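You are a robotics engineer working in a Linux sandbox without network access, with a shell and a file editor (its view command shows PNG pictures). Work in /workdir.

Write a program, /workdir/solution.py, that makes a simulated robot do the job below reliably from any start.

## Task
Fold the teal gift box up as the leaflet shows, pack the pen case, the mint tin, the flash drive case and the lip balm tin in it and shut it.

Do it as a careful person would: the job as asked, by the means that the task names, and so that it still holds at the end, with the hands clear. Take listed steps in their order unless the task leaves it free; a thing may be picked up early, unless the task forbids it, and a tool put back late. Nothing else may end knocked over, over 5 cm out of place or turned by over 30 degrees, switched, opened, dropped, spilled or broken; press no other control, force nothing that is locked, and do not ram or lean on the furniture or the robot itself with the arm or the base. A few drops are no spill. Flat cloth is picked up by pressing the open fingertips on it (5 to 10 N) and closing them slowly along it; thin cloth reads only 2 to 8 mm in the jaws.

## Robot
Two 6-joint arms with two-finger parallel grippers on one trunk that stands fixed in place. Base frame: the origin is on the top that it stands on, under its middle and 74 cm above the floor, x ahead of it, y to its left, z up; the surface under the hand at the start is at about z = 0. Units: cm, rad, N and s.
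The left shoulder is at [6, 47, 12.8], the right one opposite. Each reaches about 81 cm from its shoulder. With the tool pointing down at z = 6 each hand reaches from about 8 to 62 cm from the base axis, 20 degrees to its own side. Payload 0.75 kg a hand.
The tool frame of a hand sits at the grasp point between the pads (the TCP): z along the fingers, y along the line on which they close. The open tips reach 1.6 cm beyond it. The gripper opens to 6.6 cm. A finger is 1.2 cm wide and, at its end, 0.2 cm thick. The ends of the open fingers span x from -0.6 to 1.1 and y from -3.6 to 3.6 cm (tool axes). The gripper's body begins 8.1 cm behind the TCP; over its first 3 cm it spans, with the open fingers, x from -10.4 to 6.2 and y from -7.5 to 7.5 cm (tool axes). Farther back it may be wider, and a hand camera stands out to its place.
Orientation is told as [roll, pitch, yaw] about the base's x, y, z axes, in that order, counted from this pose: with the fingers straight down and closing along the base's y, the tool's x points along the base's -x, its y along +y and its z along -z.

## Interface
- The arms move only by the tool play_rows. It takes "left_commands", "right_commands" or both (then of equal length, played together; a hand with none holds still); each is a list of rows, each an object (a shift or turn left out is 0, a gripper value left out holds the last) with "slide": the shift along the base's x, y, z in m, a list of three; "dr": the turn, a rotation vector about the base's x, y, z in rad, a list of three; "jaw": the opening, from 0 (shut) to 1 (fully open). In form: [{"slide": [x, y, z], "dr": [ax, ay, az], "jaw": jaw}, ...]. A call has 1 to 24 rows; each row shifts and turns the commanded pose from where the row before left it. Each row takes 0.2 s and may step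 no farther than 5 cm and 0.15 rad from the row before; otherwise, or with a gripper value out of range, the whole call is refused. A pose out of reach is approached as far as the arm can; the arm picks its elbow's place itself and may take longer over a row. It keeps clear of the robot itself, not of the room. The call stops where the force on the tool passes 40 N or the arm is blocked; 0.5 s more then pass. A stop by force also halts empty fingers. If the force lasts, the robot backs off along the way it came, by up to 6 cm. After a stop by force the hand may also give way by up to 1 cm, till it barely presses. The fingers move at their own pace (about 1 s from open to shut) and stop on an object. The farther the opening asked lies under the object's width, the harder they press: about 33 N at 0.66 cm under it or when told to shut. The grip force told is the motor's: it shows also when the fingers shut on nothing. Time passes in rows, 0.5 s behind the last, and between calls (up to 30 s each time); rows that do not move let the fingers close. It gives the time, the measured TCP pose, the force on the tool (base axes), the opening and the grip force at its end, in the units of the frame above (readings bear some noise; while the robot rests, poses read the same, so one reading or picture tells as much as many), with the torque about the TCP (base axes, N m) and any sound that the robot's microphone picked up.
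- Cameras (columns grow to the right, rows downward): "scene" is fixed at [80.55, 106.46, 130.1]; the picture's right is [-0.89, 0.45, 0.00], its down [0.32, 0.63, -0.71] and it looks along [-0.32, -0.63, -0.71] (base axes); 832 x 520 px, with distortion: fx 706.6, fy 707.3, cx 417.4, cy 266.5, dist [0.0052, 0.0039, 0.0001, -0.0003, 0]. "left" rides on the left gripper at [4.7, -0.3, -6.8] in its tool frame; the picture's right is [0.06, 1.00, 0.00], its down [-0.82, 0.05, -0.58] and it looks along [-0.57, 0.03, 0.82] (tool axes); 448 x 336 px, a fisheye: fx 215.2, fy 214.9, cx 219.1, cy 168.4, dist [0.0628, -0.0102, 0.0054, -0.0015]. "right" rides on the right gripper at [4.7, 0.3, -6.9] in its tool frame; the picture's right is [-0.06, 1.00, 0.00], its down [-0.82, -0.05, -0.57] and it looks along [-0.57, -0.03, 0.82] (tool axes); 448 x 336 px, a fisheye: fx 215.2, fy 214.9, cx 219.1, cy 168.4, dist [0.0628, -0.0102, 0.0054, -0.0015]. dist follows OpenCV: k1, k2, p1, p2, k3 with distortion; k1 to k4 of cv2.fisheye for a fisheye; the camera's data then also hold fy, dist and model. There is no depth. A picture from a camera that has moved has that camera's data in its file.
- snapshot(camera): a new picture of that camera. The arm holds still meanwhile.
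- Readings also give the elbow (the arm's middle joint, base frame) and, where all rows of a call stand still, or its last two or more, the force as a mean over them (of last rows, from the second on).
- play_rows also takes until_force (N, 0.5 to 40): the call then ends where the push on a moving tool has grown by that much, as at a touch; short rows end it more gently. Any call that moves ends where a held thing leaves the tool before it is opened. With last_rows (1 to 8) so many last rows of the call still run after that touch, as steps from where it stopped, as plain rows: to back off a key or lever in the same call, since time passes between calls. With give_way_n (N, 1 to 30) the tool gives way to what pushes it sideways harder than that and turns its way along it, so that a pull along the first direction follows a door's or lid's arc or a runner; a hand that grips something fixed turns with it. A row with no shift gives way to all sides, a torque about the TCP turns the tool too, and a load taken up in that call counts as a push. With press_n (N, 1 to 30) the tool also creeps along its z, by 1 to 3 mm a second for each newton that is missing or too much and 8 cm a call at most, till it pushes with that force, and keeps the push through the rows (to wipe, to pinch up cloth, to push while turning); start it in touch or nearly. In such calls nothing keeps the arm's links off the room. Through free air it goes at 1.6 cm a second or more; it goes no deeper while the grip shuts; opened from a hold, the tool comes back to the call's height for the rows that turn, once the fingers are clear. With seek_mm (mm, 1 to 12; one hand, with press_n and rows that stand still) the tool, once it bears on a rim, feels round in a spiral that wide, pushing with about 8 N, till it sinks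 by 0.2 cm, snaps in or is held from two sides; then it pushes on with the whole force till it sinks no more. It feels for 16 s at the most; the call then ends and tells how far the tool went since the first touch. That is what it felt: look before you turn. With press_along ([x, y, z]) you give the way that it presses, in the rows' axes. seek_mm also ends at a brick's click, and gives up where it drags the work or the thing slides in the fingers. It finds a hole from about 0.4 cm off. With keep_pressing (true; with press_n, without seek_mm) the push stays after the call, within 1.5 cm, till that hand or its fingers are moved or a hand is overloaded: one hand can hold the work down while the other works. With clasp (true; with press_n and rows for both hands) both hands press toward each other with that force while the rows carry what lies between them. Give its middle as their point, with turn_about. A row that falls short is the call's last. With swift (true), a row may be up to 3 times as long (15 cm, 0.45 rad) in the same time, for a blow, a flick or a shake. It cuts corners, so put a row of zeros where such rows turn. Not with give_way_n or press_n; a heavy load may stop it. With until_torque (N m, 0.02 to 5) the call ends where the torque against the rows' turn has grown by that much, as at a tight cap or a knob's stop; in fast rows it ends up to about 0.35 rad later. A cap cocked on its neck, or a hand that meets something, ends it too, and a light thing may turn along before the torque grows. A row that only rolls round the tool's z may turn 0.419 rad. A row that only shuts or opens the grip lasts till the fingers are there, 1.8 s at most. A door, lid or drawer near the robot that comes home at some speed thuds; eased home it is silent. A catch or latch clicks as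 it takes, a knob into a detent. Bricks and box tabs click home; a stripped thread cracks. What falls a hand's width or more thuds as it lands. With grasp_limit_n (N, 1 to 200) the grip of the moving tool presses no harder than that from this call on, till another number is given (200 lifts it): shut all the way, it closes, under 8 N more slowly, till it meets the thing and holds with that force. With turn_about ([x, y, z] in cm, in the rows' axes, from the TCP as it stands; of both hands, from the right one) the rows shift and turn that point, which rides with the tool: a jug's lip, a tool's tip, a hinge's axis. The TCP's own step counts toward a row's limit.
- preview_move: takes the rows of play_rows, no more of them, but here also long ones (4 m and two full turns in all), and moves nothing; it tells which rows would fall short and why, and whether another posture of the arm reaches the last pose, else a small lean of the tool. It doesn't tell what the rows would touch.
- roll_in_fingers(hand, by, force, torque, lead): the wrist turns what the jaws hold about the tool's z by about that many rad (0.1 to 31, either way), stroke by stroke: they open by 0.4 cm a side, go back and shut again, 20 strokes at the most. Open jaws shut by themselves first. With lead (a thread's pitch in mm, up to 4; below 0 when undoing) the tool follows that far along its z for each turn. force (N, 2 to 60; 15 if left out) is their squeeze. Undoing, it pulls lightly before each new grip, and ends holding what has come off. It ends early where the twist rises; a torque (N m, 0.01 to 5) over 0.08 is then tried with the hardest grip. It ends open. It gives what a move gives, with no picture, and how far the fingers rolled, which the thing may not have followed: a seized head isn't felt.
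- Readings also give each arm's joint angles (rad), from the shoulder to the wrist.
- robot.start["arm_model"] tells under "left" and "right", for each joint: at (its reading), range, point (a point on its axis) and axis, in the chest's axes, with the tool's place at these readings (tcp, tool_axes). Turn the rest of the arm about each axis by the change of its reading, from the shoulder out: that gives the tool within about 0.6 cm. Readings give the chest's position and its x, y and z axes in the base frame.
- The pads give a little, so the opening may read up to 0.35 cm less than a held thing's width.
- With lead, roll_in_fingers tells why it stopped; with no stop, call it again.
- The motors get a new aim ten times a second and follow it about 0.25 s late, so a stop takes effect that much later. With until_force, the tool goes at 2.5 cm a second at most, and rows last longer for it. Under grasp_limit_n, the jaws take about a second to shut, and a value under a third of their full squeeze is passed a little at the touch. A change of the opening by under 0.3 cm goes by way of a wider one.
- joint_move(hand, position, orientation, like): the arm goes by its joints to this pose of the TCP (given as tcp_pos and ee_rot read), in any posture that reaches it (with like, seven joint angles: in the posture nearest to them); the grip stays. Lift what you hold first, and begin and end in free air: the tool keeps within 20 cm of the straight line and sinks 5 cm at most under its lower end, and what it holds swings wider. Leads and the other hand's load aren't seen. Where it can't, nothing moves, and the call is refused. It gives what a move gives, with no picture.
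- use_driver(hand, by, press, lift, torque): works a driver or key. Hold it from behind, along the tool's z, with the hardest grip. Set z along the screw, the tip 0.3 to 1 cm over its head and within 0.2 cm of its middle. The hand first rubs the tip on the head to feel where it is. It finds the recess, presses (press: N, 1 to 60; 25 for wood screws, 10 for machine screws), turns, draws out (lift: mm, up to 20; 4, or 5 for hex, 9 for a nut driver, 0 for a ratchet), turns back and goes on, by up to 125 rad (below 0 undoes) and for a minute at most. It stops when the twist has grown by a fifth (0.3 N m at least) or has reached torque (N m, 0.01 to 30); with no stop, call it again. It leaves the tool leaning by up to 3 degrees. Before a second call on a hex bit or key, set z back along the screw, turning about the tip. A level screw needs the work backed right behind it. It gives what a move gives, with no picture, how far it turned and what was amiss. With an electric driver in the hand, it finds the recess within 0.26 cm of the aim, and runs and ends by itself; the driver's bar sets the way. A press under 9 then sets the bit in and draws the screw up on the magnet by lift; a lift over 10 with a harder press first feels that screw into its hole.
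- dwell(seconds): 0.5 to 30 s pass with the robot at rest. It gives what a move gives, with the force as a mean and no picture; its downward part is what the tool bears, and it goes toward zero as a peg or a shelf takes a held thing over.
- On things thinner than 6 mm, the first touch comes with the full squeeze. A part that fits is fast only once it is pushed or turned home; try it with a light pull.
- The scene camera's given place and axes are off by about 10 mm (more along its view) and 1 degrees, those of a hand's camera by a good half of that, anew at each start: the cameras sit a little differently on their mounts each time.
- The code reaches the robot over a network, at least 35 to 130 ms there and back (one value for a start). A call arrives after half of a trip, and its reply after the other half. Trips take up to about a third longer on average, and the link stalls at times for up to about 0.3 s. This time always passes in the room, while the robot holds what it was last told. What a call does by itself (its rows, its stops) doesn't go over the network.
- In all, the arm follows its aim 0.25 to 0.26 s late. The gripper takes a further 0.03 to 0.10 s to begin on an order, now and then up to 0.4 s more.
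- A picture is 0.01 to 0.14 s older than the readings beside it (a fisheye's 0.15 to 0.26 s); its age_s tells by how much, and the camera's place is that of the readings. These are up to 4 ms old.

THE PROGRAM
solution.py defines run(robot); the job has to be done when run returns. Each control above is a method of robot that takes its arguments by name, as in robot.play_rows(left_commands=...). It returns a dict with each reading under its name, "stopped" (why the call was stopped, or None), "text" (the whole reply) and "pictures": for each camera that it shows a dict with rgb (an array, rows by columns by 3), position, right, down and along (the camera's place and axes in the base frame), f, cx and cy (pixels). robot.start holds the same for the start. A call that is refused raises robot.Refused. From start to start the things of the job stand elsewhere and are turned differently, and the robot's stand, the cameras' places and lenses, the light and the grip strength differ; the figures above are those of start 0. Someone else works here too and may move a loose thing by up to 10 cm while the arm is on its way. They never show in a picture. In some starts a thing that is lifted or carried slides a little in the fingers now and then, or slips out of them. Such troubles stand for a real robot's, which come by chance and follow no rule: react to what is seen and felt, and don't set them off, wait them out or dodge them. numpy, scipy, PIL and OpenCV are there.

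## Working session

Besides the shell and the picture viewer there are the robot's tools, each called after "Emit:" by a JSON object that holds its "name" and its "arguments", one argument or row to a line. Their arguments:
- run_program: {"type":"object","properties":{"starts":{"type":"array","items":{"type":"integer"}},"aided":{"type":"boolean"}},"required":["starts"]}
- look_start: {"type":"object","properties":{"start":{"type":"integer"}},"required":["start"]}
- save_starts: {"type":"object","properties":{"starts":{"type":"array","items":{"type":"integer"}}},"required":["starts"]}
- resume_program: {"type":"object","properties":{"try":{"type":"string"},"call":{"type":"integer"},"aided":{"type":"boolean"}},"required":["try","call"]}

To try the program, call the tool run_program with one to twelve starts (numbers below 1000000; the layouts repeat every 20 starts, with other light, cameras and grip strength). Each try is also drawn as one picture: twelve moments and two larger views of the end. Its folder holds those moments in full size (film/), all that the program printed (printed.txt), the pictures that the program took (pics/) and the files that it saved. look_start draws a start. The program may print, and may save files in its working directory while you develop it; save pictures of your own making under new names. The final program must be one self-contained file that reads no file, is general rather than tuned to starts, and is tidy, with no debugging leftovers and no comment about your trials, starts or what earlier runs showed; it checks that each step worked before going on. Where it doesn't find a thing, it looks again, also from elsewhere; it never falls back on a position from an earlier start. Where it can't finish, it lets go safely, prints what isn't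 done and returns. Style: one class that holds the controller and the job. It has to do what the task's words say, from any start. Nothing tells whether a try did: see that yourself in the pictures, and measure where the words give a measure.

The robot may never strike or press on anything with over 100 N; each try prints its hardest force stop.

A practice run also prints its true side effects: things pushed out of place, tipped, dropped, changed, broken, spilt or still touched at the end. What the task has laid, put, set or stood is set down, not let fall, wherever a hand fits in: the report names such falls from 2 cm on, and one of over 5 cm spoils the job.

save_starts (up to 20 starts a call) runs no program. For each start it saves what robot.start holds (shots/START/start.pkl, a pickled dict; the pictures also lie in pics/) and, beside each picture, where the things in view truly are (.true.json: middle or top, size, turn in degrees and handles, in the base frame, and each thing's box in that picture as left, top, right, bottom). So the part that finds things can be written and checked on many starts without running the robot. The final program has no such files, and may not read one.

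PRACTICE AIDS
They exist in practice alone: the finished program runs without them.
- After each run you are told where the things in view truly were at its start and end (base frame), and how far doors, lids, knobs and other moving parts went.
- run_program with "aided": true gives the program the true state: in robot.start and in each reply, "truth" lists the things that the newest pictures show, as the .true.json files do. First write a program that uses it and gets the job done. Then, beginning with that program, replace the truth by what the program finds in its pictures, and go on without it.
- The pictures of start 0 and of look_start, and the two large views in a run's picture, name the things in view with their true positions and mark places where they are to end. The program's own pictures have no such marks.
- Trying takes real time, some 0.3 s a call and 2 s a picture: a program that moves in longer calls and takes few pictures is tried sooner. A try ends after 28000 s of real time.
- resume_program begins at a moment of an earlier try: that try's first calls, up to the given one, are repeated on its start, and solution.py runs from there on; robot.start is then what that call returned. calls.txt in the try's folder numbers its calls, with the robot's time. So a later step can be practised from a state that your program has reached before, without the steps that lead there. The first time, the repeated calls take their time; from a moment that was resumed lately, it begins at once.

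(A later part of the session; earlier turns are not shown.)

Emit:
{"name": "run_program", "arguments": {
  "starts": [1,6],
  "aided": true
}}

```text
start 1: the program ran to its end; ended at 228 s after 106 calls; force stops 0; side effects: gift box is still touched; picture: runs/038_start1/film.png
truly, at the start (base frame, cm): teal gift box middle [30.0, -17.0, 0.2], turned 90.0 degrees; pen case middle [13.5, 29.6, 1.4], turned 51.0 degrees; teal gift box inside top [29.8, -17.0, 0.3], turned 90.0 degrees; mint tin middle [16.6, 21.5, 1.3], turned 51.0 degrees; flash drive case middle [22.0, 28.3, 1.4], turned 51.0 degrees; lip balm tin middle [25.3, 20.1, 1.4], turned 51.0 degrees; teal gift box right side middle [30.0, -5.0, 0.2], turned to 0.0 degrees (shut 90.0, open 0.0); teal gift box right front ear middle [39.7, -5.0, 0.2], turned to -0.0 degrees (shut 90.0, open 0.0); teal gift box front wall middle [39.5, -17.0, 0.2], turned to -0.0 degrees (shut 90.0, open 0.0); teal gift box wall top middle [42.2, -17.0, 0.2], turned to -0.0 degrees (shut 90.0, open 0.0); teal gift box right back ear middle [20.5, -5.0, 0.2], turned to 0.0 degrees (shut 90.0, open 0.0); teal gift box inner wall middle [44.8, -17.0, 0.2], turned to 0.0 degrees (shut 90.0, open 0.0); teal gift box back wall middle [20.4, -17.0, 0.2], turned to -0.0 degrees (shut 90.0, open 0.0); gift tray middle [19.7, 24.6, 0.6], turned 51.0 degrees; teal gift box left side middle [30.0, -29.0, 0.2], turned to 0.0 degrees (shut 90.0, open 0.0); teal gift box left front ear middle [39.7, -29.0, 0.2], turned to -0.0 degrees (shut 90.0, open 0.0)
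truly, at the end (base frame, cm): teal gift box middle [28.7, -16.9, 0.2], turned 86.0 degrees; pen case middle [13.5, 29.6, 1.4], turned 51.0 degrees; teal gift box inside top [28.5, -16.8, 0.3], turned 86.0 degrees; mint tin middle [16.6, 21.5, 1.3], turned 51.0 degrees; flash drive case middle [22.0, 28.3, 1.4], turned 51.0 degrees; lip balm tin middle [25.3, 20.1, 1.4], turned 51.0 degrees; teal gift box inner wall middle [43.5, -17.9, 0.3], turned to 1.2 degrees (shut 90.0, open 0.0); teal gift box wall top middle [40.9, -17.7, 0.2], turned to 1.1 degrees (shut 90.0, open 0.0); teal gift box back wall middle [19.2, -16.2, 0.2], turned to 0.1 degrees (shut 90.0, open 0.0); teal gift box front wall middle [38.2, -17.5, 0.2], turned to 0.6 degrees (shut 90.0, open 0.0); teal gift box right side middle [29.6, -4.9, 0.2], turned to 0.1 degrees (shut 90.0, open 0.0); teal gift box right back ear middle [20.1, -4.2, 0.2], turned to 0.1 degrees (shut 90.0, open 0.0); teal gift box left front ear middle [37.5, -29.5, 0.2], turned to 0.0 degrees (shut 90.0, open 0.0); teal gift box left side middle [27.8, -28.8, 0.2], turned to 0.1 degrees (shut 90.0, open 0.0); teal gift box right front ear middle [39.3, -5.6, 0.2], turned to 0.0 degrees (shut 90.0, open 0.0); teal gift box left back ear middle [18.4, -28.1, 0.2], turned to 0.1 degrees (shut 90.0, open 0.0)
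truly, parts that move: teal gift box right side turns from 90 (shut) to 0 (open) degrees: 0 at the start, 0 to 10.5 on the way, 0.1 at the end; teal gift box right front ear turns from 90 (shut) to 0 (open) degrees: -0 at the start, -0 to -0 on the way, 0 at the end; teal gift box front wall turns from 90 (shut) to 0 (open) degrees: -0 at the start, -0 to 3.7 on the way, 0.6 at the end; teal gift box wall top turns from 90 (shut) to 0 (open) degrees: -0 at the start, -0 to 4.1 on the way, 1.1 at the end; teal gift box right back ear turns from 90 (shut) to 0 (open) degrees: 0 at the start, 0 to 0.1 on the way, 0.1 at the end; teal gift box inner wall turns from 90 (shut) to 0 (open) degrees: 0 at the start, 0 to 3.6 on the way, 1.2 at the end; teal gift box back wall turns from 90 (shut) to 0 (open) degrees: -0 at the start, -0 to 0.1 on the way, 0.1 at the end; teal gift box left side turns from 90 (shut) to 0 (open) degrees: 0 at the start, 0 to 13.1 on the way, 0.1 at the end

start 6: the program ran to its end; ended at 172 s after 105 calls; force stops 0; side effects: gift box is still touched; picture: runs/038_start6/film.png
truly, at the start (base frame, cm): teal gift box middle [20.0, -17.0, 0.2], turned 90.0 degrees; pen case middle [23.3, 23.2, 1.4], turned -73.0 degrees; teal gift box inside top [19.8, -17.0, 0.3], turned 90.0 degrees; mint tin middle [14.9, 25.2, 1.3], turned -73.0 degrees; flash drive case middle [17.4, 16.9, 1.4], turned -73.0 degrees; lip balm tin middle [8.8, 18.8, 1.4], turned -73.0 degrees; teal gift box right front ear middle [29.7, -5.0, 0.2], turned to -0.0 degrees (shut 90.0, open 0.0); teal gift box inner wall middle [34.8, -17.0, 0.2], turned to 0.0 degrees (shut 90.0, open 0.0); teal gift box wall top middle [32.2, -17.0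, 0.2], turned to -0.0 degrees (shut 90.0, open 0.0); teal gift box front wall middle [29.5, -17.0, 0.2], turned to -0.0 degrees (shut 90.0, open 0.0); teal gift box right side middle [20.0, -5.0, 0.2], turned to 0.0 degrees (shut 90.0, open 0.0); gift tray middle [15.7, 20.9, 0.6], turned -73.0 degrees; teal gift box right back ear middle [10.5, -5.0, 0.2], turned to 0.0 degrees (shut 90.0, open 0.0); teal gift box left front ear middle [29.7, -29.0, 0.2], turned to -0.0 degrees (shut 90.0, open 0.0); teal gift box back wall middle [10.4, -17.0, 0.2], turned to -0.0 degrees (shut 90.0, open 0.0); teal gift box left side middle [20.0, -29.0, 0.2], turned to 0.0 degrees (shut 90.0, open 0.0)
truly, at the end (base frame, cm): teal gift box middle [17.9, -16.5, 0.1], turned 86.0 degrees; pen case middle [23.3, 23.2, 1.4], turned -73.0 degrees; teal gift box inside top [17.8, -16.5, 0.3], turned 86.0 degrees; mint tin middle [14.9, 25.2, 1.3], turned -73.0 degrees; flash drive case middle [17.4, 16.9, 1.4], turned -73.0 degrees; lip balm tin middle [8.8, 18.8, 1.4], turned -73.0 degrees; teal gift box inner wall middle [32.7, -17.4, 0.6], turned to -0.3 degrees (shut 90.0, open 0.0); teal gift box wall top middle [30.1, -17.3, 0.2], turned to 7.7 degrees (shut 90.0, open 0.0); teal gift box back wall middle [8.4, -15.9, 0.2], turned to 0.1 degrees (shut 90.0, open 0.0); teal gift box front wall middle [27.5, -17.1, 0.2], turned to 0.4 degrees (shut 90.0, open 0.0); teal gift box right side middle [18.7, -4.5, 0.3], turned to 2.7 degrees (shut 90.0, open 0.0); teal gift box right back ear middle [9.2, -4.0, 0.3], turned to 0.1 degrees (shut 90.0, open 0.0); teal gift box left front ear middle [26.9, -29.1, 0.4], turned to 0.0 degrees (shut 90.0, open 0.0); teal gift box left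 side middle [17.2, -28.5, 0.4], turned to 6.0 degrees (shut 90.0, open 0.0); teal gift box right front ear middle [28.4, -5.1, 0.3], turned to 0.0 degrees (shut 90.0, open 0.0); teal gift box left back ear middle [7.8, -27.9, 0.4], turned to 0.1 degrees (shut 90.0, open 0.0)
truly, parts that move: teal gift box right front ear turns from 90 (shut) to 0 (open) degrees: -0 at the start, -0 to -0 on the way, 0 at the end; teal gift box inner wall turns from 90 (shut) to 0 (open) degrees: 0 at the start, -0.3 to 14.8 on the way, -0.3 at the end; teal gift box wall top turns from 90 (shut) to 0 (open) degrees: -0 at the start, -0.2 to 25 on the way, 7.7 at the end; teal gift box front wall turns from 90 (shut) to 0 (open) degrees: -0 at the start, -0 to 1.3 on the way, 0.4 at the end; teal gift box right side turns from 90 (shut) to 0 (open) degrees: 0 at the start, 0 to 3.5 on the way, 2.7 at the end; teal gift box right back ear turns from 90 (shut) to 0 (open) degrees: 0 at the start, 0 to 0.1 on the way, 0.1 at the end; teal gift box left front ear turns from 90 (shut) to 0 (open) degrees: -0 at the start, -0 to 0.1 on the way, 0 at the end; teal gift box back wall turns from 90 (shut) to 0 (open) degrees: -0 at the start, -0 to 0.1 on the way, 0.1 at the end
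```

```bash
cd /workdir; W=330 ./L 2 | grep -E "##|EXP|TROU|TXT|Err|BAD"
```

```text
## runs/038_start1
41 EXP side- hold G z0.05 F10/9 o3.9 a-0.0 | R z0.62 F12/-5 o3.1 a6.9 | W z0.83 F11/-4 o3.2 a9.6 | R z0.93 F12/-6 o3.1 a10.5 | W z1.12 F13/-4 o3.2 a13.1 | E z3.07 F0/1 o6.6 a0.0
70 EXP side+ hold G z0.05 F10/13 o4.6 a0.0 | R z0.69 F25/-2 o3.9 a8.1 | W z0.67 F16/1 o3.8 a7.9 | R z0.88 F23/-1 o3.8 a10.3 | W z0.90 F17/-0 o3.8 a10.5 | E z3.02 F-2/2 o6.6 a0.0
106 EXP inner hold G z0.06 F11/6 o4.2 a0.0 | R z0.78 F19/-2 o4.3 a5.7 | W z0.93 F15/-1 o4.3 a7.3 | R z1.13 F18/-2 o4.2 a9.5 | W z1.35 F14/-1 o4.2 a11.4 | E z3.40 F1/3 o6.6 a2.9
## runs/038_start6
37 EXP side- press G z0.07 F10/5 o4.5 a-0.0 | P z0.03 F17/32 o4.5 a-0.0 | R z0.21 F11/-7 o3.8 a2.4 | A z3.45 F2/-4 o1.6 a5.9 | E z3.21 F-1/3 o6.6 a6.0
68 EXP side+ press G z0.05 F12/12 o3.9 a-0.0 | P z0.06 F14/25 o3.9 a-0.0 | R z0.33 F21/-2 o3.9 a3.5 | A z4.01 F2/0 o1.5 a2.6 | E z3.09 F-1/2 o6.6 a2.6
105 EXP inner press G z0.02 F7/6 o4.4 a0.1 | P z0.04 F16/25 o2.5 a0.1 | R z0.18 F20/-2 o2.5 a0.9 | A z3.40 F17/3 o2.4 a41.1 | E z3.40 F1/2 o6.6 a7.8
```

```bash
cd /workdir; ls; wc -l src/*; cat src/a_head.py
```

```text
L
__pycache__
boxm.py
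cam.py
crop.py
ctl.py
dev.py
harness.py
kin.py
mont.py
off.py
ops.py
pics
runs
shots
solution.py
src
start0
t1.py
t10.py
t2.py
t3.py
t4.py
t5.py
t6.py
t7.py
t8.py
t9.py
v
viz.py
  365 src/a_head.py
  304 src/b_ctl.py
  163 src/c_job.py
  832 total
"""Fold the teal gift box, pack the four items in it and shut it.

Work is planned in the box's frame: u runs toward the front wall, v to its left,
z up, in cm; angles are in degrees unless they are joint angles.
"""
from types import SimpleNamespace

import cv2
import numpy as np
from scipy.optimize import least_squares
from scipy.spatial.transform import Rotation

X, Y, Z = np.eye(3)
DOWN = np.diag([-1.0, 1.0, -1.0])  # tool axes at zero roll, pitch and yaw

# Arm: the joints that move, and how they yield to gravity, friction and load.
JOINTS = [0, 1, 3, 4, 5, 6]
STIFFNESS = np.array([150, 300, 300, 40, 70, 20.0])  # N m / rad
FRICTION = np.radians([0.16, 0.42, 0.35, 0.13, 0.22, 0.15])
LOAD_FRICTION = np.radians([0, 0.078, 0, 0, 0, 0])  # per N m of gravity
SAG = np.radians([0, 0.165, 0.085, 0.7, 0.2, 0])  # per N m of gravity
# Unknown errors of an arm: joint offsets, base shift, base tilt, tool tilt, flex.
ARM_SIGMA = np.r_[np.radians([1.2, 1.5, 1.5, 4, 2, 4]), 0.7, 0.7, 0.3,
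                  np.radians([0.3, 0.3, 0.35, 0.35, 0.1, 0.15])]
TIP = np.array([0.35, 0.0, 1.6])  # between the fingertips, tool axes

# The blank. Panel: parent, point on its hinge, hinge axis, outline when flat.
CARD = 0.3


def mirror(outline):
    return [(u, -v) for u, v in outline][::-1]


def both(half):
    return half + mirror(half)


PANELS = {
    "base": (None, (0, 0), (1, 0), both([(7.15, 9.65), (-7.15, 9.65)])),
    "front": ("base", (7.15, 0), (0, -1), both([(11.85, 9.65), (7.15, 9.65)])),
    "top": ("front", (11.85, 0), (0, -1), both([(12.5, 9.3), (11.85, 9.3)])),
    "inner": ("top", (12.5, 0), (0, -1), both(
        [(16.95, 3.65), (17.25, 3.8), (17.25, 6.9), (16.95, 7.05), (16.95, 9.0), (12.5, 9.25)])),
    "back": ("base", (-7.15, 0), (0, 1), both([(-7.15, 9.65), (-11.9, 9.65)])),
    "lid": ("back", (-11.9, 0), (0, 1), both([(-11.9, 9.25), (-25.2, 9.25)])),
    "flap": ("lid", (-25.2, 0), (0, 1), both([(-25.2, 8.6), (-29.0, 7.5)])),
}
for _s, _n, _m in ((1, "+", list), (-1, "-", mirror)):
    PANELS["side" + _n] = ("base", (0, 9.65 * _s), (_s, 0), _m(
        [(6.85, 9.65), (6.85, 14.35), (-6.95, 14.35), (-6.95, 9.65)]))
    PANELS["front ear" + _n] = ("side" + _n, (6.85, 0), (0, -1), _m(
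        [(12.75, 9.95), (12.75, 13.1), (10.8, 14.15), (6.85, 14.15), (6.85, 9.95)]))
    PANELS["back ear" + _n] = ("side" + _n, (-6.95, 0), (0, 1), _m(
        [(-6.95, 9.95), (-6.95, 14.15), (-10.3, 14.15), (-12.25, 13.3), (-12.25, 9.95)]))
    PANELS["wing" + _n] = ("lid", (0, 9.25 * _s), (_s, 0), _m(
        [(-12.3, 9.25), (-12.8, 10.2), (-14.2, 11.6), (-16.5, 12.9), (-22.9, 12.9), (-24.3, 9.25)]))
NAMES = list(PANELS)
SLOT = [(6.15, 3.55), (6.15, 7.15), (6.7, 7.15), (6.7, 3.55)]


class Trouble(Exception):
    """A step could not be done."""


# ---------------------------------------------------------------- geometry

def turn(vector):
    return cv2.Rodrigues(np.array(vector, float))[0]


def about(axis, degrees):
    return turn(axis * np.radians(degrees))


def turn_of(matrix):
    return Rotation.from_matrix(matrix).as_rotvec()


def heading(degrees):
    return about(Z, degrees)[:, 0]


def leaning(toward, tilt, spin=0):
    """Tool axes with the hand leaning to a heading; at no spin the -y finger is the lower."""
    return about(Z, toward + 90) @ about(X, tilt) @ about(Z, spin) @ DOWN


def forward(arm, q):
    """Tool place, axes, Jacobian and gravity torques at joint angles q."""
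    R, t, axes, points = np.eye(3), np.zeros(3), np.zeros((6, 3)), np.zeros((6, 3))
    for i in range(6):
        axes[i], points[i] = R @ arm.axes[i], R @ arm.points[i] + t
        R = R @ turn(arm.axes[i] * (q[i] - arm.at[i]))
        t = points[i] - R @ arm.points[i]
    p, R = R @ arm.tcp + t, R @ arm.tool
    J = np.vstack([np.cross(axes, p - points).T, axes.T])
    weight = np.zeros(6)
    for mass, centre, n in ((0.8, points[1:3].mean(0), 2), (0.6, points[[2, 4]].mean(0), 3),
                            (0.3, points[4], 4), (0.9, points[4] + 9 * R[:, 2], 6)):
        d = centre - points[:n]
        weight[:n] += 0.098 * mass * (d[:, 0] * axes[:n, 1] - d[:, 1] * axes[:n, 0])
    return p, R, J, weight


def actual(arm, q, error):
    """Where the tool truly is when the joints read q."""
    flex = np.r_[0, error[13:15], 0, 0, 0] * forward(arm, q)[3]
    p, R, J, _ = forward(arm, q + error[:6] + flex)
    base, tilt = turn([*error[9:11], 0]), turn([*error[11:13], 0])
    p = base @ (p - arm.points[1]) + arm.points[1] + error[6:9]
    return p + base @ R @ (TIP - tilt @ TIP), base @ R @ tilt, J


def inverse(model, p, R, q):
    """Joint angles near q that bring a model's tool to a pose, and the miss in cm."""
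    q = np.array(q, float)
    for _ in range(60):
        at, axes, J = model(q)[:3]
        miss = np.r_[p - at, 20 * turn_of(R @ axes.T)]
        if np.linalg.norm(miss) < 2e-3:
            break
        J = np.vstack([J[:3], 20 * J[3:]])
        step = J.T @ np.linalg.solve(J @ J.T + 0.3 * np.eye(6), miss)
        q += step * min(1, 0.4 / abs(step).max())
    return q, np.linalg.norm(miss)


def panel_frames(angles):
    """Each panel's turn and shift from the flat blank, in the box's frame."""
    frames = {"base": (np.eye(3), np.zeros(3))}
    for name in NAMES[1:]:
        parent, point, axis, _ = PANELS[name]
        R, p = about(np.array([*axis, 0.0]), angles[name]), np.array([*point, CARD / 2])
        above, shift = frames[parent]
        frames[name] = (above @ R, above @ (p - R @ p) + shift)
    return frames


def within(outline, points):
    a = np.array(outline, float)
    b, x, y = np.roll(a, -1, 0), points[:, :1], points[:, 1:2]
    crossing = (b[:, 0] - a[:, 0]) * (y - a[:, 1]) / (b[:, 1] - a[:, 1] + 1e-12) + a[:, 0]
    return (((a[:, 1] > y) != (b[:, 1] > y)) & (x < crossing)).sum(1) % 2 == 1


def first_panel(frames, eye, points):
    """How far along the rays from the eye through the points card is met (1 is the point)."""
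    best = np.full(len(points), np.inf)
    for name, (R, t) in frames.items():
        start, ray = (eye - t) @ R, (points - eye) @ R
        s = (CARD / 2 - start[2]) / (ray[:, 2] + 1e-12)
        hit = (s > 0) & (s < best) & within(PANELS[name][3], start + s[:, None] * ray)
        best[hit] = s[hit]
    return best


def edge_samples():
    """Points along every panel's outline: place, outward way, panel, whether on a cut edge."""
    rows = []
    for index, name in enumerate(NAMES):
        for ring in [PANELS[name][3]] + ([SLOT, mirror(SLOT)] if name == "base" else []):
            for a, b in zip(np.array(ring, float), np.roll(ring, -1, 0)):
                length = np.linalg.norm(b - a)
                count = int(length / 0.4) if length > 0.9 else 0
                rows += [[*(a + (b - a) * (k + 0.5) / count), CARD / 2,
                          (b - a)[1] / length, (a - b)[0] / length, 0, index] for k in range(count)]
    rows = np.array(rows)
    place, out, panel = rows[:, :3], rows[:, 3:6], rows[:, 6].astype(int)
    joined = sum(within(PANELS[n][3], place + 0.1 * out) & (panel != i) for i, n in enumerate(NAMES))
    return place, out, panel, joined == 0


def carried_by(name, hinge):
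    return name is not None and (name == hinge or carried_by(PANELS[name][0], hinge))


EDGE, EDGE_OUT, EDGE_PANEL, EDGE_CUT = edge_samples()
CARRIES = np.array([[carried_by(name, hinge) for hinge in NAMES] for name in NAMES])


# ---------------------------------------------------------------- pictures

def camera_axes(camera):
    return np.array([camera["right"], camera["down"], camera["along"]], float)


def carried(camera, R, shift):
    """The camera after its frame is turned and shifted."""
    right, down, along = camera_axes(camera) @ R.T
    return dict(camera, position=R @ camera["position"] + shift, right=right, down=down, along=along)


def project(camera, points):
    q, k = (points - np.array(camera["position"])) @ camera_axes(camera).T, camera["dist"]
    if camera["model"] == "fisheye":
        r = np.hypot(q[..., 0], q[..., 1]) + 1e-9
        a = np.arctan2(r, q[..., 2])
        scale = a * np.polyval([k[3], k[2], k[1], k[0], 1], np.minimum(a * a, 3)) / r
    else:
        depth = np.maximum(q[..., 2], 1e-3)
        r2 = np.minimum((q[..., 0] ** 2 + q[..., 1] ** 2) / depth ** 2, 2)
        scale = (1 + r2 * (k[0] + r2 * k[1])) / depth
    return q[..., :2] * scale[..., None] * [camera["f"], camera["fy"]] + [camera["cx"], camera["cy"]]


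def sample(image, pixels):
    """Image values at any array of pixel places; zero outside the image."""
    flat = np.clip(pixels.reshape(-1, 2), -9, 9999).astype(np.float32)
    padded = np.pad(flat, ((0, 1024 - len(flat) % 1024), (0, 0))).reshape(-1, 1024, 2)
    values = cv2.remap(image, padded, None, cv2.INTER_LINEAR, borderValue=0)
    return values.reshape(-1, *image.shape[2:])[:len(flat)].reshape(pixels.shape[:-1] + image.shape[2:])


def across(camera, points, along, outward):
    """Pixels of points on edges, and the unit pixel ways across those edges, pointing outward."""
    pixels = project(camera, points)
    way = (project(camera, points + 0.02 * along) - pixels)[:, ::-1] * [1, -1]
    way *= np.sign((way * (project(camera, points + 0.02 * outward) - pixels)).sum(1))[:, None]
    return pixels, way / (np.linalg.norm(way, axis=1)[:, None] + 1e-12)


def colour_maps(rgb):
    """Teal strength, teal purity, and where the view is free of the robot's black parts."""
    image = cv2.GaussianBlur(rgb.astype(np.float32), (0, 0), 0.6)
    strength = image[..., 1:].mean(2) - image[..., 0]
    purity = strength / (image.mean(2) + 25)
    dark = ((image.max(2) < 0.45 * np.percentile(image.max(2), 90)) & (purity < 0.25)).astype(np.uint8)
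    solid = cv2.dilate(cv2.morphologyEx(dark, cv2.MORPH_OPEN, np.ones((8, 8))), np.ones((5, 5)))
    return strength, purity, (1 - solid).astype(np.float32)


def finger_edges(opening):
    """Points on the fingers' outlines as the hand's camera sees them, in tool axes."""
    front, back = np.array([0.836, opening / 2 + 0.317, 1.6]), np.array([-0.136, opening / 2, 1.6])
    lines = ((front, np.array([0.2, 0.417, -1]), np.linspace(0.3, 2.5, 10), [1, 0, 0.3]),
             (back, np.array([-0.37, 0.104, -1]), np.linspace(0.3, 5, 12), [0, -1, 0]),
             (back, 0.972 * X, np.linspace(0.2, 0.8, 5), [0, -1, 0]))
    rows = np.array([np.array([start + t * way, way, out]) * [1, side, 1]
                     for side in (-1, 1) for start, way, ts, out in lines for t in ts])
    return rows[:, 0], rows[:, 1], rows[:, 2]


def mount_from_fingers(camera, opening):
    """The hand camera's true place in tool axes, from where it shows the fingers."""
    def nudged(x):
        R = turn(x[3:])
        return carried(camera, R, camera["position"] - R @ camera["position"] + x[:3])

    value = camera["rgb"].astype(np.float32).max(2)
    points, along, outward = finger_edges(opening)
    soft, way = np.log(cv2.GaussianBlur(value, (0, 0), 1.5) + 20), across(camera, points, along, outward)[1]
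    x = np.zeros(6)
    for span, step, gap in ((2.4, 0.2, 4), (0.2, 0.05, 2)):
        line = np.arange(-span, span + 0.01, step)
        shifts = np.stack(np.meshgrid(line, line, line), -1).reshape(-1, 3) + x[:3]
        pixels = project(camera, points - shifts[:, None])
        contrast = sample(soft, pixels + gap * way) - sample(soft, pixels - gap * way)
        x[:3] = shifts[np.minimum(contrast, 0.8).mean(1).argmax()]
    sharp = cv2.GaussianBlur(value, (0, 0), 0.6)
    for reach in (6, 4, 3):
        pixels, way = across(nudged(x), points, along, outward)
        steps = np.arange(-reach, reach + 0.01, 0.25)
        profile = sample(sharp, pixels[:, None] + way[:, None] * steps[:, None])
        rise = profile[:, 4:] - profile[:, :-4]
        target, seen = (pixels * way).sum(1) + steps[2:-2][rise.argmax(1)], rise.max(1) > 12
        fit = least_squares(
            lambda y: np.r_[55 * y[3:], ((project(nudged(y), points) * way).sum(1) - target)[seen]],
            x, loss="soft_l1", f_scale=0.5)
        x = fit.x
    return nudged(x), np.mean(abs(fit.fun[3:]) < 1) * seen.mean() if seen.any() else 0


def visible_edges(camera, angles):
    """Where teal should end in a picture: points, pixels, ways across, and sample numbers."""
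    frames = panel_frames(angles)
    R = np.array([frames[n][0] for n in NAMES])[EDGE_PANEL]
    middle = np.einsum("nij,nj->ni", R, EDGE) + np.array([frames[n][1] for n in NAMES])[EDGE_PANEL]
    out, normal, eye = np.einsum("nij,nj->ni", R, EDGE_OUT), R[:, :, 2], camera["position"]
    sight = middle - eye
    distance = np.linalg.norm(sight, axis=1)
    sight /= distance[:, None]
    along, facing = np.cross(normal, out), (normal * sight).sum(1)
    beyond = np.cross(along, sight)
    beyond *= (np.sign((beyond * out).sum(1)) / np.linalg.norm(beyond, axis=1))[:, None]
    points = middle + CARD / 2 * np.where(EDGE_CUT[:, None], -np.sign(facing)[:, None] * normal, beyond)
    strip = EDGE_CUT & (-(out * sight).sum(1) * CARD * camera["f"] / distance > 1.5)
    ahead = first_panel(frames, eye, points + 0.25 * beyond)
    clear = (np.isinf(ahead) | (strip & (ahead > 1 - 0.5 / distance)) | (EDGE_PANEL == 0) & EDGE_CUT
             & (ahead > 1 - 0.5 / distance)) & (first_panel(frames, eye, points) > 1 - 0.5 / distance)
    pixels, way = across(camera, points, along, beyond)
    size = np.array(camera["rgb"].shape[1::-1])
    keep = np.nonzero(clear & (abs(facing) > 0.08) & ((pixels > 4) & (pixels < size - 5)).all(1))[0]
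    return points[keep], pixels[keep], way[keep], keep, frames


def teal_ends(maps, pixels, way, reach):
    """How far along each way the teal really ends, and whether it was found within reach."""
    steps = np.arange(-reach - 2, reach + 2.01, 0.5)
    line = pixels[:, None] + way[:, None] * steps[:, None]
    strength, purity, free = (sample(m, line) for m in maps)
    drop = strength[:, 3:-5] - strength[:, 5:-3]
    ends = (purity[:, :-8] > 0.25) & (purity[:, 6:-2] < 0.7 * purity[:, :-8]) & (free[:, 8:] > 0.9)
    score = np.where(ends, drop, 0) * np.exp(-0.5 * (steps[4:-4] / reach) ** 2)
    rows, best = np.arange(len(pixels)), score.argmax(1)
    found = (score[rows, best] > 4) & (best > 0) & (best < drop.shape[1] - 1)
    a, b, c = (drop[rows, np.clip(best + k, 0, drop.shape[1] - 1)] for k in (-1, 0, 1))
    fine = np.clip(0.5 * (a - c) / np.minimum(a - 2 * b + c, -1e-6), -1, 1)
    return steps[4:-4][best] + 0.5 * fine, found


def fit_box(camera, pivot, angles, prior):
    """Fit the camera's pose (shift, turn about the pivot) and the hinges' angles to a picture.

    Gives the change of those values, their covariance, and for each panel how many of its
    edge points were in view and how many of those matched.
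    """
    maps, information = colour_maps(camera["rgb"]), np.linalg.inv(prior)
    x, covariance = np.zeros(len(prior)), prior
    for reach in (32, 22, 15, 10, 6, 4, 3, 2.5):
        R = turn(x[3:6])
        view = carried(camera, R, pivot - R @ pivot + x[:3])
        bent = {name: angles[name] + change for name, change in zip(NAMES, x[6:])}
        points, pixels, way, index, frames = visible_edges(view, bent)
        slope = np.stack([((project(view, points + 0.01 * e) - pixels) * way).sum(1) for e in np.eye(3)], 1) * 100
        J = np.hstack([-slope, -np.cross(points - pivot - x[:3], slope), np.zeros((len(points), len(NAMES)))])
        for k, name in enumerate(NAMES[1:], 1):
            (axes, shift), (_, point, axis, _) = frames[name], PANELS[name]
            swing = np.cross(axes @ [*axis, 0], points - axes @ [*point, CARD / 2] - shift)
            J[:, 6 + k] = np.radians((swing * slope).sum(1)) * CARRIES[EDGE_PANEL[index], k]
        offset, found = teal_ends(maps, pixels, way, reach)
        step, noise = np.zeros(len(x)), max(reach / 3, 1.0)
        for _ in range(4):
            weight = found / (1 + (2 * (offset - J @ step) / noise) ** 2) / noise ** 2
            covariance = np.linalg.inv(J.T @ (J * weight[:, None]) + information)
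            step = covariance @ (J.T @ (weight * offset) - information @ x)
        x = x + step
    in_view = (sample(maps[2], pixels + 2 * way) > 0.9) & (sample(maps[2], pixels - 2 * way) > 0.9)
    matched = found & (abs(offset - J @ step) < 1.2)
    counts = [np.bincount(EDGE_PANEL[index][m], minlength=len(NAMES)) for m in (in_view | matched, matched)]
    return x, covariance, counts[0], counts[1]


def search_box(camera, angles, guess, spans):
    """The box's place and heading near a guess that best explain the teal in a picture."""
    _, purity, free = colour_maps(camera["rgb"])
    evidence = cv2.GaussianBlur(np.where(purity > 0.25, 1, -free).astype(np.float32), (0, 0), 1.5)
    frames = panel_frames(angles)
    card = np.array([frames[NAMES[k]][0] @ p + frames[NAMES[k]][1]
                     for p, k in zip((EDGE - 0.9 * EDGE_OUT)[::7], EDGE_PANEL[::7])])
    around = np.array([frames[NAMES[k]][0] @ p + frames[NAMES[k]][1]
                       for p, k in zip((EDGE + 1.5 * EDGE_OUT)[::4], EDGE_PANEL[::4])])
    eye = (camera["position"] - [*guess[:2], 0]) @ about(Z, guess[2])
    around = around[np.isinf(first_panel(frames, eye, around))]
    points, sign = np.vstack([card, around]), np.r_[np.ones(len(card)), -np.ones(len(around))]
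    best = (-np.inf, guess)
    for (span, sweep), step, swing in ((spans, 2, 8), ((2, 8), 0.5, 2)):
        line, (x, y, yaw) = np.arange(-span, span + 0.01, step), best[1]
        places = np.stack(np.meshgrid(x + line, y + line, 0), -1).reshape(-1, 1, 3)
        for h in yaw + np.arange(-sweep, sweep + 0.01, swing):
            score = sample(evidence, project(camera, places + points @ about(Z, h).T)) @ sign / len(sign)
            if score.max() > best[0]:
                best = (score.max(), np.array([*places[score.argmax(), 0, :2], h]))
    return best
```

```bash
cd /workdir; cat src/b_ctl.py
```

```text
class BoxPacker:
    """Holds the two-arm controller, what is known of the box, and the job."""

    def __init__(self, robot):
        self.robot, self.reading = robot, robot.start
        self.arms = {hand: self.new_arm(hand, k) for k, hand in enumerate(("left", "right"))}
        # One filter holds the box's place and heading, then the errors of both arms.
        self.state = np.zeros(3 + 2 * len(ARM_SIGMA))
        self.covariance = np.diag(np.r_[2, 2, 3, ARM_SIGMA, ARM_SIGMA] ** 2)
        self.angles = dict.fromkeys(NAMES, 0.0)
        self.doubt = dict.fromkeys(NAMES, 0.2)
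        self.near, self.far = "right", "left"
        for hand in self.arms:
            self.read(hand)
            self.arms[hand].command = self.read_pose(hand)
            self.hold_here(hand)

    # ------------------------------------------------------------ arms

    def new_arm(self, hand, number):
        model, chest = self.reading["arm_model"][hand], np.array([0, 0, 12.8])
        axes = np.array(model["axis"], float)[JOINTS]
        left, _, right = np.linalg.svd(np.array(model["tool_axes"]).T)
        first = 3 + number * len(ARM_SIGMA)
        return SimpleNamespace(
            at=np.array(model["at"])[JOINTS], axes=axes / np.linalg.norm(axes, axis=1)[:, None],
            points=np.array(model["point"])[JOINTS] + chest, tcp=np.array(model["tcp"]) + chest,
            tool=left @ right, limits=np.array(model["range"])[JOINTS], mount=None,
            errors=slice(first, first + len(ARM_SIGMA)), drift=np.zeros(6), trim=np.zeros(3))

    def call(self, control, **arguments):
        reply = getattr(self.robot, control)(**arguments)
        if control != "snapshot":
            self.reading = reply
            for hand in self.arms:
                self.read(hand)
        return reply

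    def read_pose(self, hand):
        turned = Rotation.from_euler("xyz", self.reading[hand + "_ee_rot"]).as_matrix()
        return np.array(self.reading[hand + "_tcp_pos"], float), turned @ DOWN

    def read(self, hand):
        arm = self.arms[hand]
        rough = np.array(self.reading[hand + "_joint angles"])[JOINTS]
        arm.q = inverse(lambda q: forward(arm, q), *self.read_pose(hand), rough)[0]
        arm.opening, arm.force = self.reading[hand + "_opening"], np.array(self.reading[hand + "_contact_force"])

    def hold_here(self, hand):
        """Plan on from where the arm has come to rest."""
        arm = self.arms[hand]
        arm.goal, arm.aim, arm.push, arm.trim = arm.q.copy(), arm.q.copy(), np.zeros(3), np.zeros(3)

    def box_frame(self, state=None):
        x, y, yaw = (self.state if state is None else state)[:3]
        return about(Z, yaw), np.array([x, y, 0])

    def tool_pose(self, hand, q=None, state=None):
        """The tool's true place, axes and Jacobian in the box's frame."""
        arm, (B, origin) = self.arms[hand], self.box_frame(state)
        p, R, J = actual(arm, arm.q if q is None else q, (self.state if state is None else state)[arm.errors])
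        return (p - origin) @ B, B.T @ R, np.vstack([B.T @ J[:3], B.T @ J[3:]])

    def tip(self, hand, finger=0, q=None):
        """Where a fingertip (-1 or 1), or the point between them, is."""
        p, R, _ = self.tool_pose(hand, q)
        return p + R @ (TIP + finger * self.arms[hand].opening / 2 * Y)

    def posture(self, hand, p, R):
        """Joint angles for a tool pose, with the wrist unflipped; None if out of reach."""
        arm, (B, origin) = self.arms[hand], self.box_frame()
        wrist = B @ (p - 20 * R[:, 2]) + origin - arm.points[1]
        waist, x_axis = -np.arctan2(wrist[1], wrist[0]), B @ R[:, 0]
        seed = np.array([waist, 0.3, 1.6, 0, 1.2, waist + np.arctan2(-x_axis[1], -x_axis[0])])
        q, miss = inverse(lambda q: self.tool_pose(hand, q), p, R, seed)
        q = (q + np.pi) % (2 * np.pi) - np.pi
        inside = (q > arm.limits[:, 0] + 0.08).all() and (q < arm.limits[:, 1] - 0.08).all()
        return q if miss < 0.05 and inside and q[2] > 0.3 and q[4] > 0.15 else None

    def play(self, plans, trim=True, **options):
        """Play rows of (joint goal, push on the world, jaw), making up for sag and friction."""
        rows = {hand: [] for hand in plans}
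        for k in range(max(map(len, plans.values()))):
            steps = {}
            for hand, plan in plans.items():
                arm, (q, push, jaw) = self.arms[hand], plan[min(k, len(plan) - 1)]
                _, _, J, weight = forward(arm, q)
                arm.trim = arm.trim * np.exp(-np.linalg.norm(J[:3] @ (q - arm.goal)) / 8)
                aim = q + J[:3].T @ (self.box_frame()[0] @ push) / 100 / STIFFNESS
                moving = abs(aim - arm.aim) > np.radians(0.06)
                arm.drift = np.where(moving, np.sign(aim - arm.aim), arm.drift)
                arm.goal, arm.push, arm.aim = q, push, np.where(moving, aim, arm.aim)
                p, R = forward(arm, aim - SAG * weight + (FRICTION + LOAD_FRICTION * abs(weight)) * arm.drift)[:2]
                steps[hand] = (p + arm.trim - arm.command[0], turn_of(R @ arm.command[1].T), jaw)
                arm.command = (p + arm.trim, R)
            parts = 1 + int(max(max(np.linalg.norm(s[0]) / 4.9, np.linalg.norm(s[1]) / 0.148) for s in steps.values()))
            for hand, (shift, turned, jaw) in steps.items():
                row = {"slide": list(shift / 100 / parts), "dr": list(turned / parts)}
                rows[hand] += [row if jaw is None else dict(row, jaw=float(jaw))] * parts
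        for first in range(0, len(rows[hand]), 24):
            part = {hand + "_commands": r[first:first + 24] for hand, r in rows.items()}
            reply = self.call("play_rows", **part, **options)
            if reply["stopped"] or "out of reach" in reply["text"]:
                self.take_up_stop(reply)
                return False
        for hand in plans:
            arm = self.arms[hand]
            if trim and not arm.push.any():
                arm.trim += np.clip(0.8 * (forward(arm, arm.goal)[0] - forward(arm, arm.q)[0]), -0.3, 0.3)
                arm.aim = arm.q.copy()
        return True

    def take_up_stop(self, reply):
        """Work out the commanded poses after a call that was stopped or fell short."""
        for hand, arm in self.arms.items():
            if reply["stopped"]:
                arm.command = self.read_pose(hand)
            elif hand + " hand out of reach" in reply["text"]:
                arm.command = forward(arm, arm.q - SAG * forward(arm, arm.q)[3])[:2]
            else:
                continue
            self.hold_here(hand)

    def line(self, hand, poses, step=2.5, jaw=None):
        """Rows that go straight through tool poses (place, axes, push)."""
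        arm, plan = self.arms[hand], []
        q, (p0, R0, _), push0 = arm.goal, self.tool_pose(hand, arm.goal), arm.push
        for p, R, push in poses:
            turned, push = turn_of(R @ R0.T), np.zeros(3) if push is None else np.array(push, float)
            count = 1 + int(max(np.linalg.norm(p - p0) / step, np.linalg.norm(turned) / 0.11))
            for t in np.arange(1, count + 1) / count:
                q, miss = inverse(lambda a: self.tool_pose(hand, a), p0 + t * (p - p0), turn(t * turned) @ R0, q)
                if miss > 0.5:
                    raise Trouble(f"the {hand} hand cannot reach its place")
                plan.append((q, push0 + t * (push - push0), jaw))
            p0, R0, push0 = p, R, push
        return plan

    def trace(self, hand, tips, R=None, finger=0, push=None, step=2.5, jaw=None, trim=True):
        """Lead a fingertip (-1 or 1), or the point between them, through places."""
        tips, arm = np.atleast_2d(tips), self.arms[hand]
        R = self.tool_pose(hand, arm.goal)[1] if R is None else R
        offset = R @ (TIP + finger * (arm.opening if jaw is None else 6.6 * jaw) / 2 * Y)
        pushes = push if np.ndim(push) == 2 else [push] * len(tips)
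        return self.play({hand: self.line(hand, [(t - offset, R, f) for t, f in zip(tips, pushes)], step, jaw)}, trim)

    def nudge(self, hand, shifts):
        """Shift the commanded pose row by row, with no allowance for friction."""
        arm, shifts = self.arms[hand], np.array(shifts) @ self.box_frame()[0].T
        arm.command = (arm.command[0] + shifts.sum(0), arm.command[1])
        reply = self.call("play_rows", **{hand + "_commands": [{"slide": list(s / 100)} for s in shifts]})
        if reply["stopped"]:
            self.take_up_stop(reply)

    def seat(self, hand, push):
        """Rest on what is touched so that the fingertip stays down, lightly, under a sideways push."""
        arm, J = self.arms[hand], self.tool_pose(hand)[2]
        yields = J[:3] @ (J[:3] / STIFFNESS).T
        down = -np.clip(6 - yields[2] @ push / yields[2, 2], -6, 10) * Z
        arm.drift = np.sign(np.linalg.solve(J, np.r_[-Z, 0, 0, 0]))
        arm.aim = arm.q + J[:3].T @ down / 100 / STIFFNESS
        self.play({hand: [(arm.q, down, None)]})

    def grip(self, hand, jaw, force):
        """Move the jaws, with a limit to their squeeze."""
        reply = self.call("play_rows", **{hand + "_commands": [{"jaw": float(jaw)}]}, grasp_limit_n=force)
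        if reply["stopped"]:
            self.take_up_stop(reply)

    def touch(self, hand, at, R, finger, height):
        """Set a fingertip down gently on a surface of known height; what is felt corrects the arm."""
        arm = self.arms[hand]
        self.trace(hand, [(*at, height + 0.9), (*at, height + 0.3)], R, finger, step=0.6, trim=False)
        for z in np.arange(height + 0.15, height - 1, -0.13):
            before = self.tip(hand, finger)[2]
            self.trace(hand, (*at, z), R, finger, trim=False)
            if before - self.tip(hand, finger)[2] < 0.05 and arm.force[2] > 4 or arm.force[2] > 11:
                break
        else:
            raise Trouble(f"the {hand} hand felt no surface")
        felt, state = self.tip(hand, finger)[2], self.state
        if felt > height + 0.55:
            raise Trouble(f"the {hand} hand met something on its way down")
        slope = np.zeros(len(state))
        for k in range(len(state))[arm.errors]:
            self.state = state + 1e-5 * np.eye(len(state))[k]
            slope[k] = (self.tip(hand, finger)[2] - felt) / 1e-5
        self.covariance[arm.errors.start + 8, arm.errors.start + 8] += 0.08 ** 2
        gain = self.covariance @ slope / (slope @ self.covariance @ slope + 0.03 ** 2)
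        self.state = state + gain * (height - felt)
        self.covariance -= np.outer(gain, slope @ self.covariance)
        self.note('touch', hand, round(felt - height, 2), arm.force)
        self.hold_here(hand)

    def rise(self, hand, height):
        """Rows that take the fingertips straight up to a height."""
        p, R, _ = self.tool_pose(hand, self.arms[hand].goal)
        return self.line(hand, [(p + max(0.0, height - (p + R @ TIP)[2]) * Z, R, None)], 3.5)

    def flight(self, hand, tip, R, jaw=None, height=11):
        """Rows that rise, cross by the joints and come down with the fingertips' middle at a place."""
        p = np.array(tip, float) - R @ TIP
        over = self.posture(hand, p + max(0.0, height - tip[2]) * Z, R)
        if over is None:
            raise Trouble(f"the {hand} hand cannot reach its place")
        plan = self.rise(hand, height)
        start = plan[-1][0]
        way = np.linalg.norm(self.tool_pose(hand, over)[0] - self.tool_pose(hand, start)[0])
        count = 1 + int(max(way / 3.5, abs(over - start).max() / 0.12))
        plan += [(start + t * (over - start), np.zeros(3), jaw) for t in np.arange(1, count + 1) / count]
        drop = max(0.0, height - tip[2])
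        for left in drop * np.linspace(1, 0, 1 + int(np.ceil(drop / 1.3)))[1:] ** 1.5:
            over = inverse(lambda q: self.tool_pose(hand, q), p + left * Z, R, over)[0]
            plan.append((over, np.zeros(3), jaw))
        return plan

    def fly(self, hand, tip, R, jaw=None, height=11):
        if not self.play({hand: self.flight(hand, tip, R, jaw, height)}):
            raise Trouble(f"the {hand} hand was stopped on its way")

    def wait(self, seconds):
        self.call("dwell", seconds=seconds)

    def park(self, hand):
        """Swing a hand out to its own side by the joints; this also makes its command known."""
        arm = self.arms[hand]
        self.play({hand: self.rise(hand, 16)})
        place = np.array([30, np.sign(arm.points[1, 1]) * 44, 24])
        self.call("joint_move", hand=hand, position=place.tolist(), orientation=[0, 0, 0])
        arm.command = (place, DOWN)
        self.hold_here(hand)

    # ------------------------------------------------------------ looking

    def picture(self, hand):
        """A hand camera's picture, with the camera's true place in the box's frame."""
        self.wait(0.5)
        arm, camera = self.arms[hand], self.call("snapshot", camera=hand)["pictures"][hand]
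        if arm.mount is None or arm.mount[1] < 0.8 and arm.opening > 6:
            p, R = self.read_pose(hand)
            mount = mount_from_fingers(carried(camera, R.T, -p @ R), arm.opening)
            if arm.mount is None or mount[1] > arm.mount[1]:
                arm.mount = mount
        p, R, _ = self.tool_pose(hand)
        return carried(dict(arm.mount[0], rgb=camera["rgb"]), R, p)

    def loosen(self, shift, yaw):
        """Allow for the box having moved."""
        self.covariance[:3, :3] += np.diag([shift, shift, yaw]) ** 2

    def expect(self, name, angle, doubt):
        self.angles[name], self.doubt[name] = angle, doubt

    def match(self, hand, camera, angles, doubt):
        """Fit the box to a hand's picture; gives the filter's next values and the match's tally."""
        pivot, (_, R, _) = self.tip(hand), self.tool_pose(hand)
        H = np.zeros((6, len(self.state)))
        for k in [0, 1, 2, *range(len(self.state))[self.arms[hand].errors]]:
            p, turned, _ = self.tool_pose(hand, state=self.state + 1e-5 * np.eye(len(self.state))[k])
            H[:, k] = np.r_[p + turned @ TIP - pivot, turn_of(turned @ R.T)] / 1e-5
        covariance = self.covariance.copy()
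        shifts = self.arms[hand].errors.start + np.arange(6, 9)
        covariance[shifts, shifts] += 0.07 ** 2
        spread = H @ covariance @ H.T + np.diag([0.04] * 3 + [0.005] * 3) ** 2
        prior = np.diag(np.r_[np.zeros(6), [doubt[n] for n in NAMES]] ** 2)
        prior[:6, :6] = spread
        x, after, in_view, matched = fit_box(camera, pivot, angles, prior)
        gain = covariance @ H.T @ np.linalg.inv(spread)
        return SimpleNamespace(
            state=self.state + gain @ x[:6], covariance=covariance - gain @ (spread - after[:6, :6]) @ gain.T,
            angles={n: angles[n] + c for n, c in zip(NAMES, x[6:])},
            doubt={n: min(doubt[n], max(1.5, 2 * s)) for n, s in zip(NAMES, np.sqrt(np.diag(after))[6:])},
            astray={n for n, v, m in zip(NAMES, in_view @ CARRIES, matched @ CARRIES) if v >= 6 and m < 0.55 * v},
            score=2 * matched.sum() - in_view.sum(), tally=(matched.sum(), in_view.sum()),
            good=matched.sum() >= 30 and matched.sum() > 0.6 * in_view.sum())

    def best_match(self, hand, camera, check):
        """The match, with other angles tried for panels to check or not seen where expected."""
        found = self.match(hand, camera, self.angles, self.doubt)
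        for name in NAMES:
            if name in check or self.doubt[name] > 2 and name in found.astray:
                tries = [self.match(hand, camera, {**found.angles, name: a}, {**self.doubt, name: 8})
                         for a in range(5, 100, 22)]
                found = max(tries + [found], key=lambda t: (name not in t.astray, t.score))
        return found

    def look(self, hand, *check, slip=0.25):
        """Update the box's place, its hinges and the arm's errors from a hand's picture."""
        camera, before = self.picture(hand), self.state
        self.loosen(slip, 3 * slip)
        found = self.best_match(hand, camera, check)
        if not found.good:
            x, y, yaw = search_box(camera, self.angles, np.zeros(3), (12, 40))[1]
            B, self.state = self.box_frame()[0], before.copy()
            self.state[:3] += B @ [x, y, 0] + yaw * Z
            self.loosen(1.0, 3.0)
            found = self.best_match(hand, carried(camera, about(Z, -yaw), about(Z, -yaw) @ [-x, -y, 0]), check)
        if not found.good:
            self.state = before
            raise Trouble(f"the {hand} hand's camera does not show the box as expected")
        self.state, self.covariance = found.state, found.covariance
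        self.angles, self.doubt = found.angles, found.doubt
        return found
```

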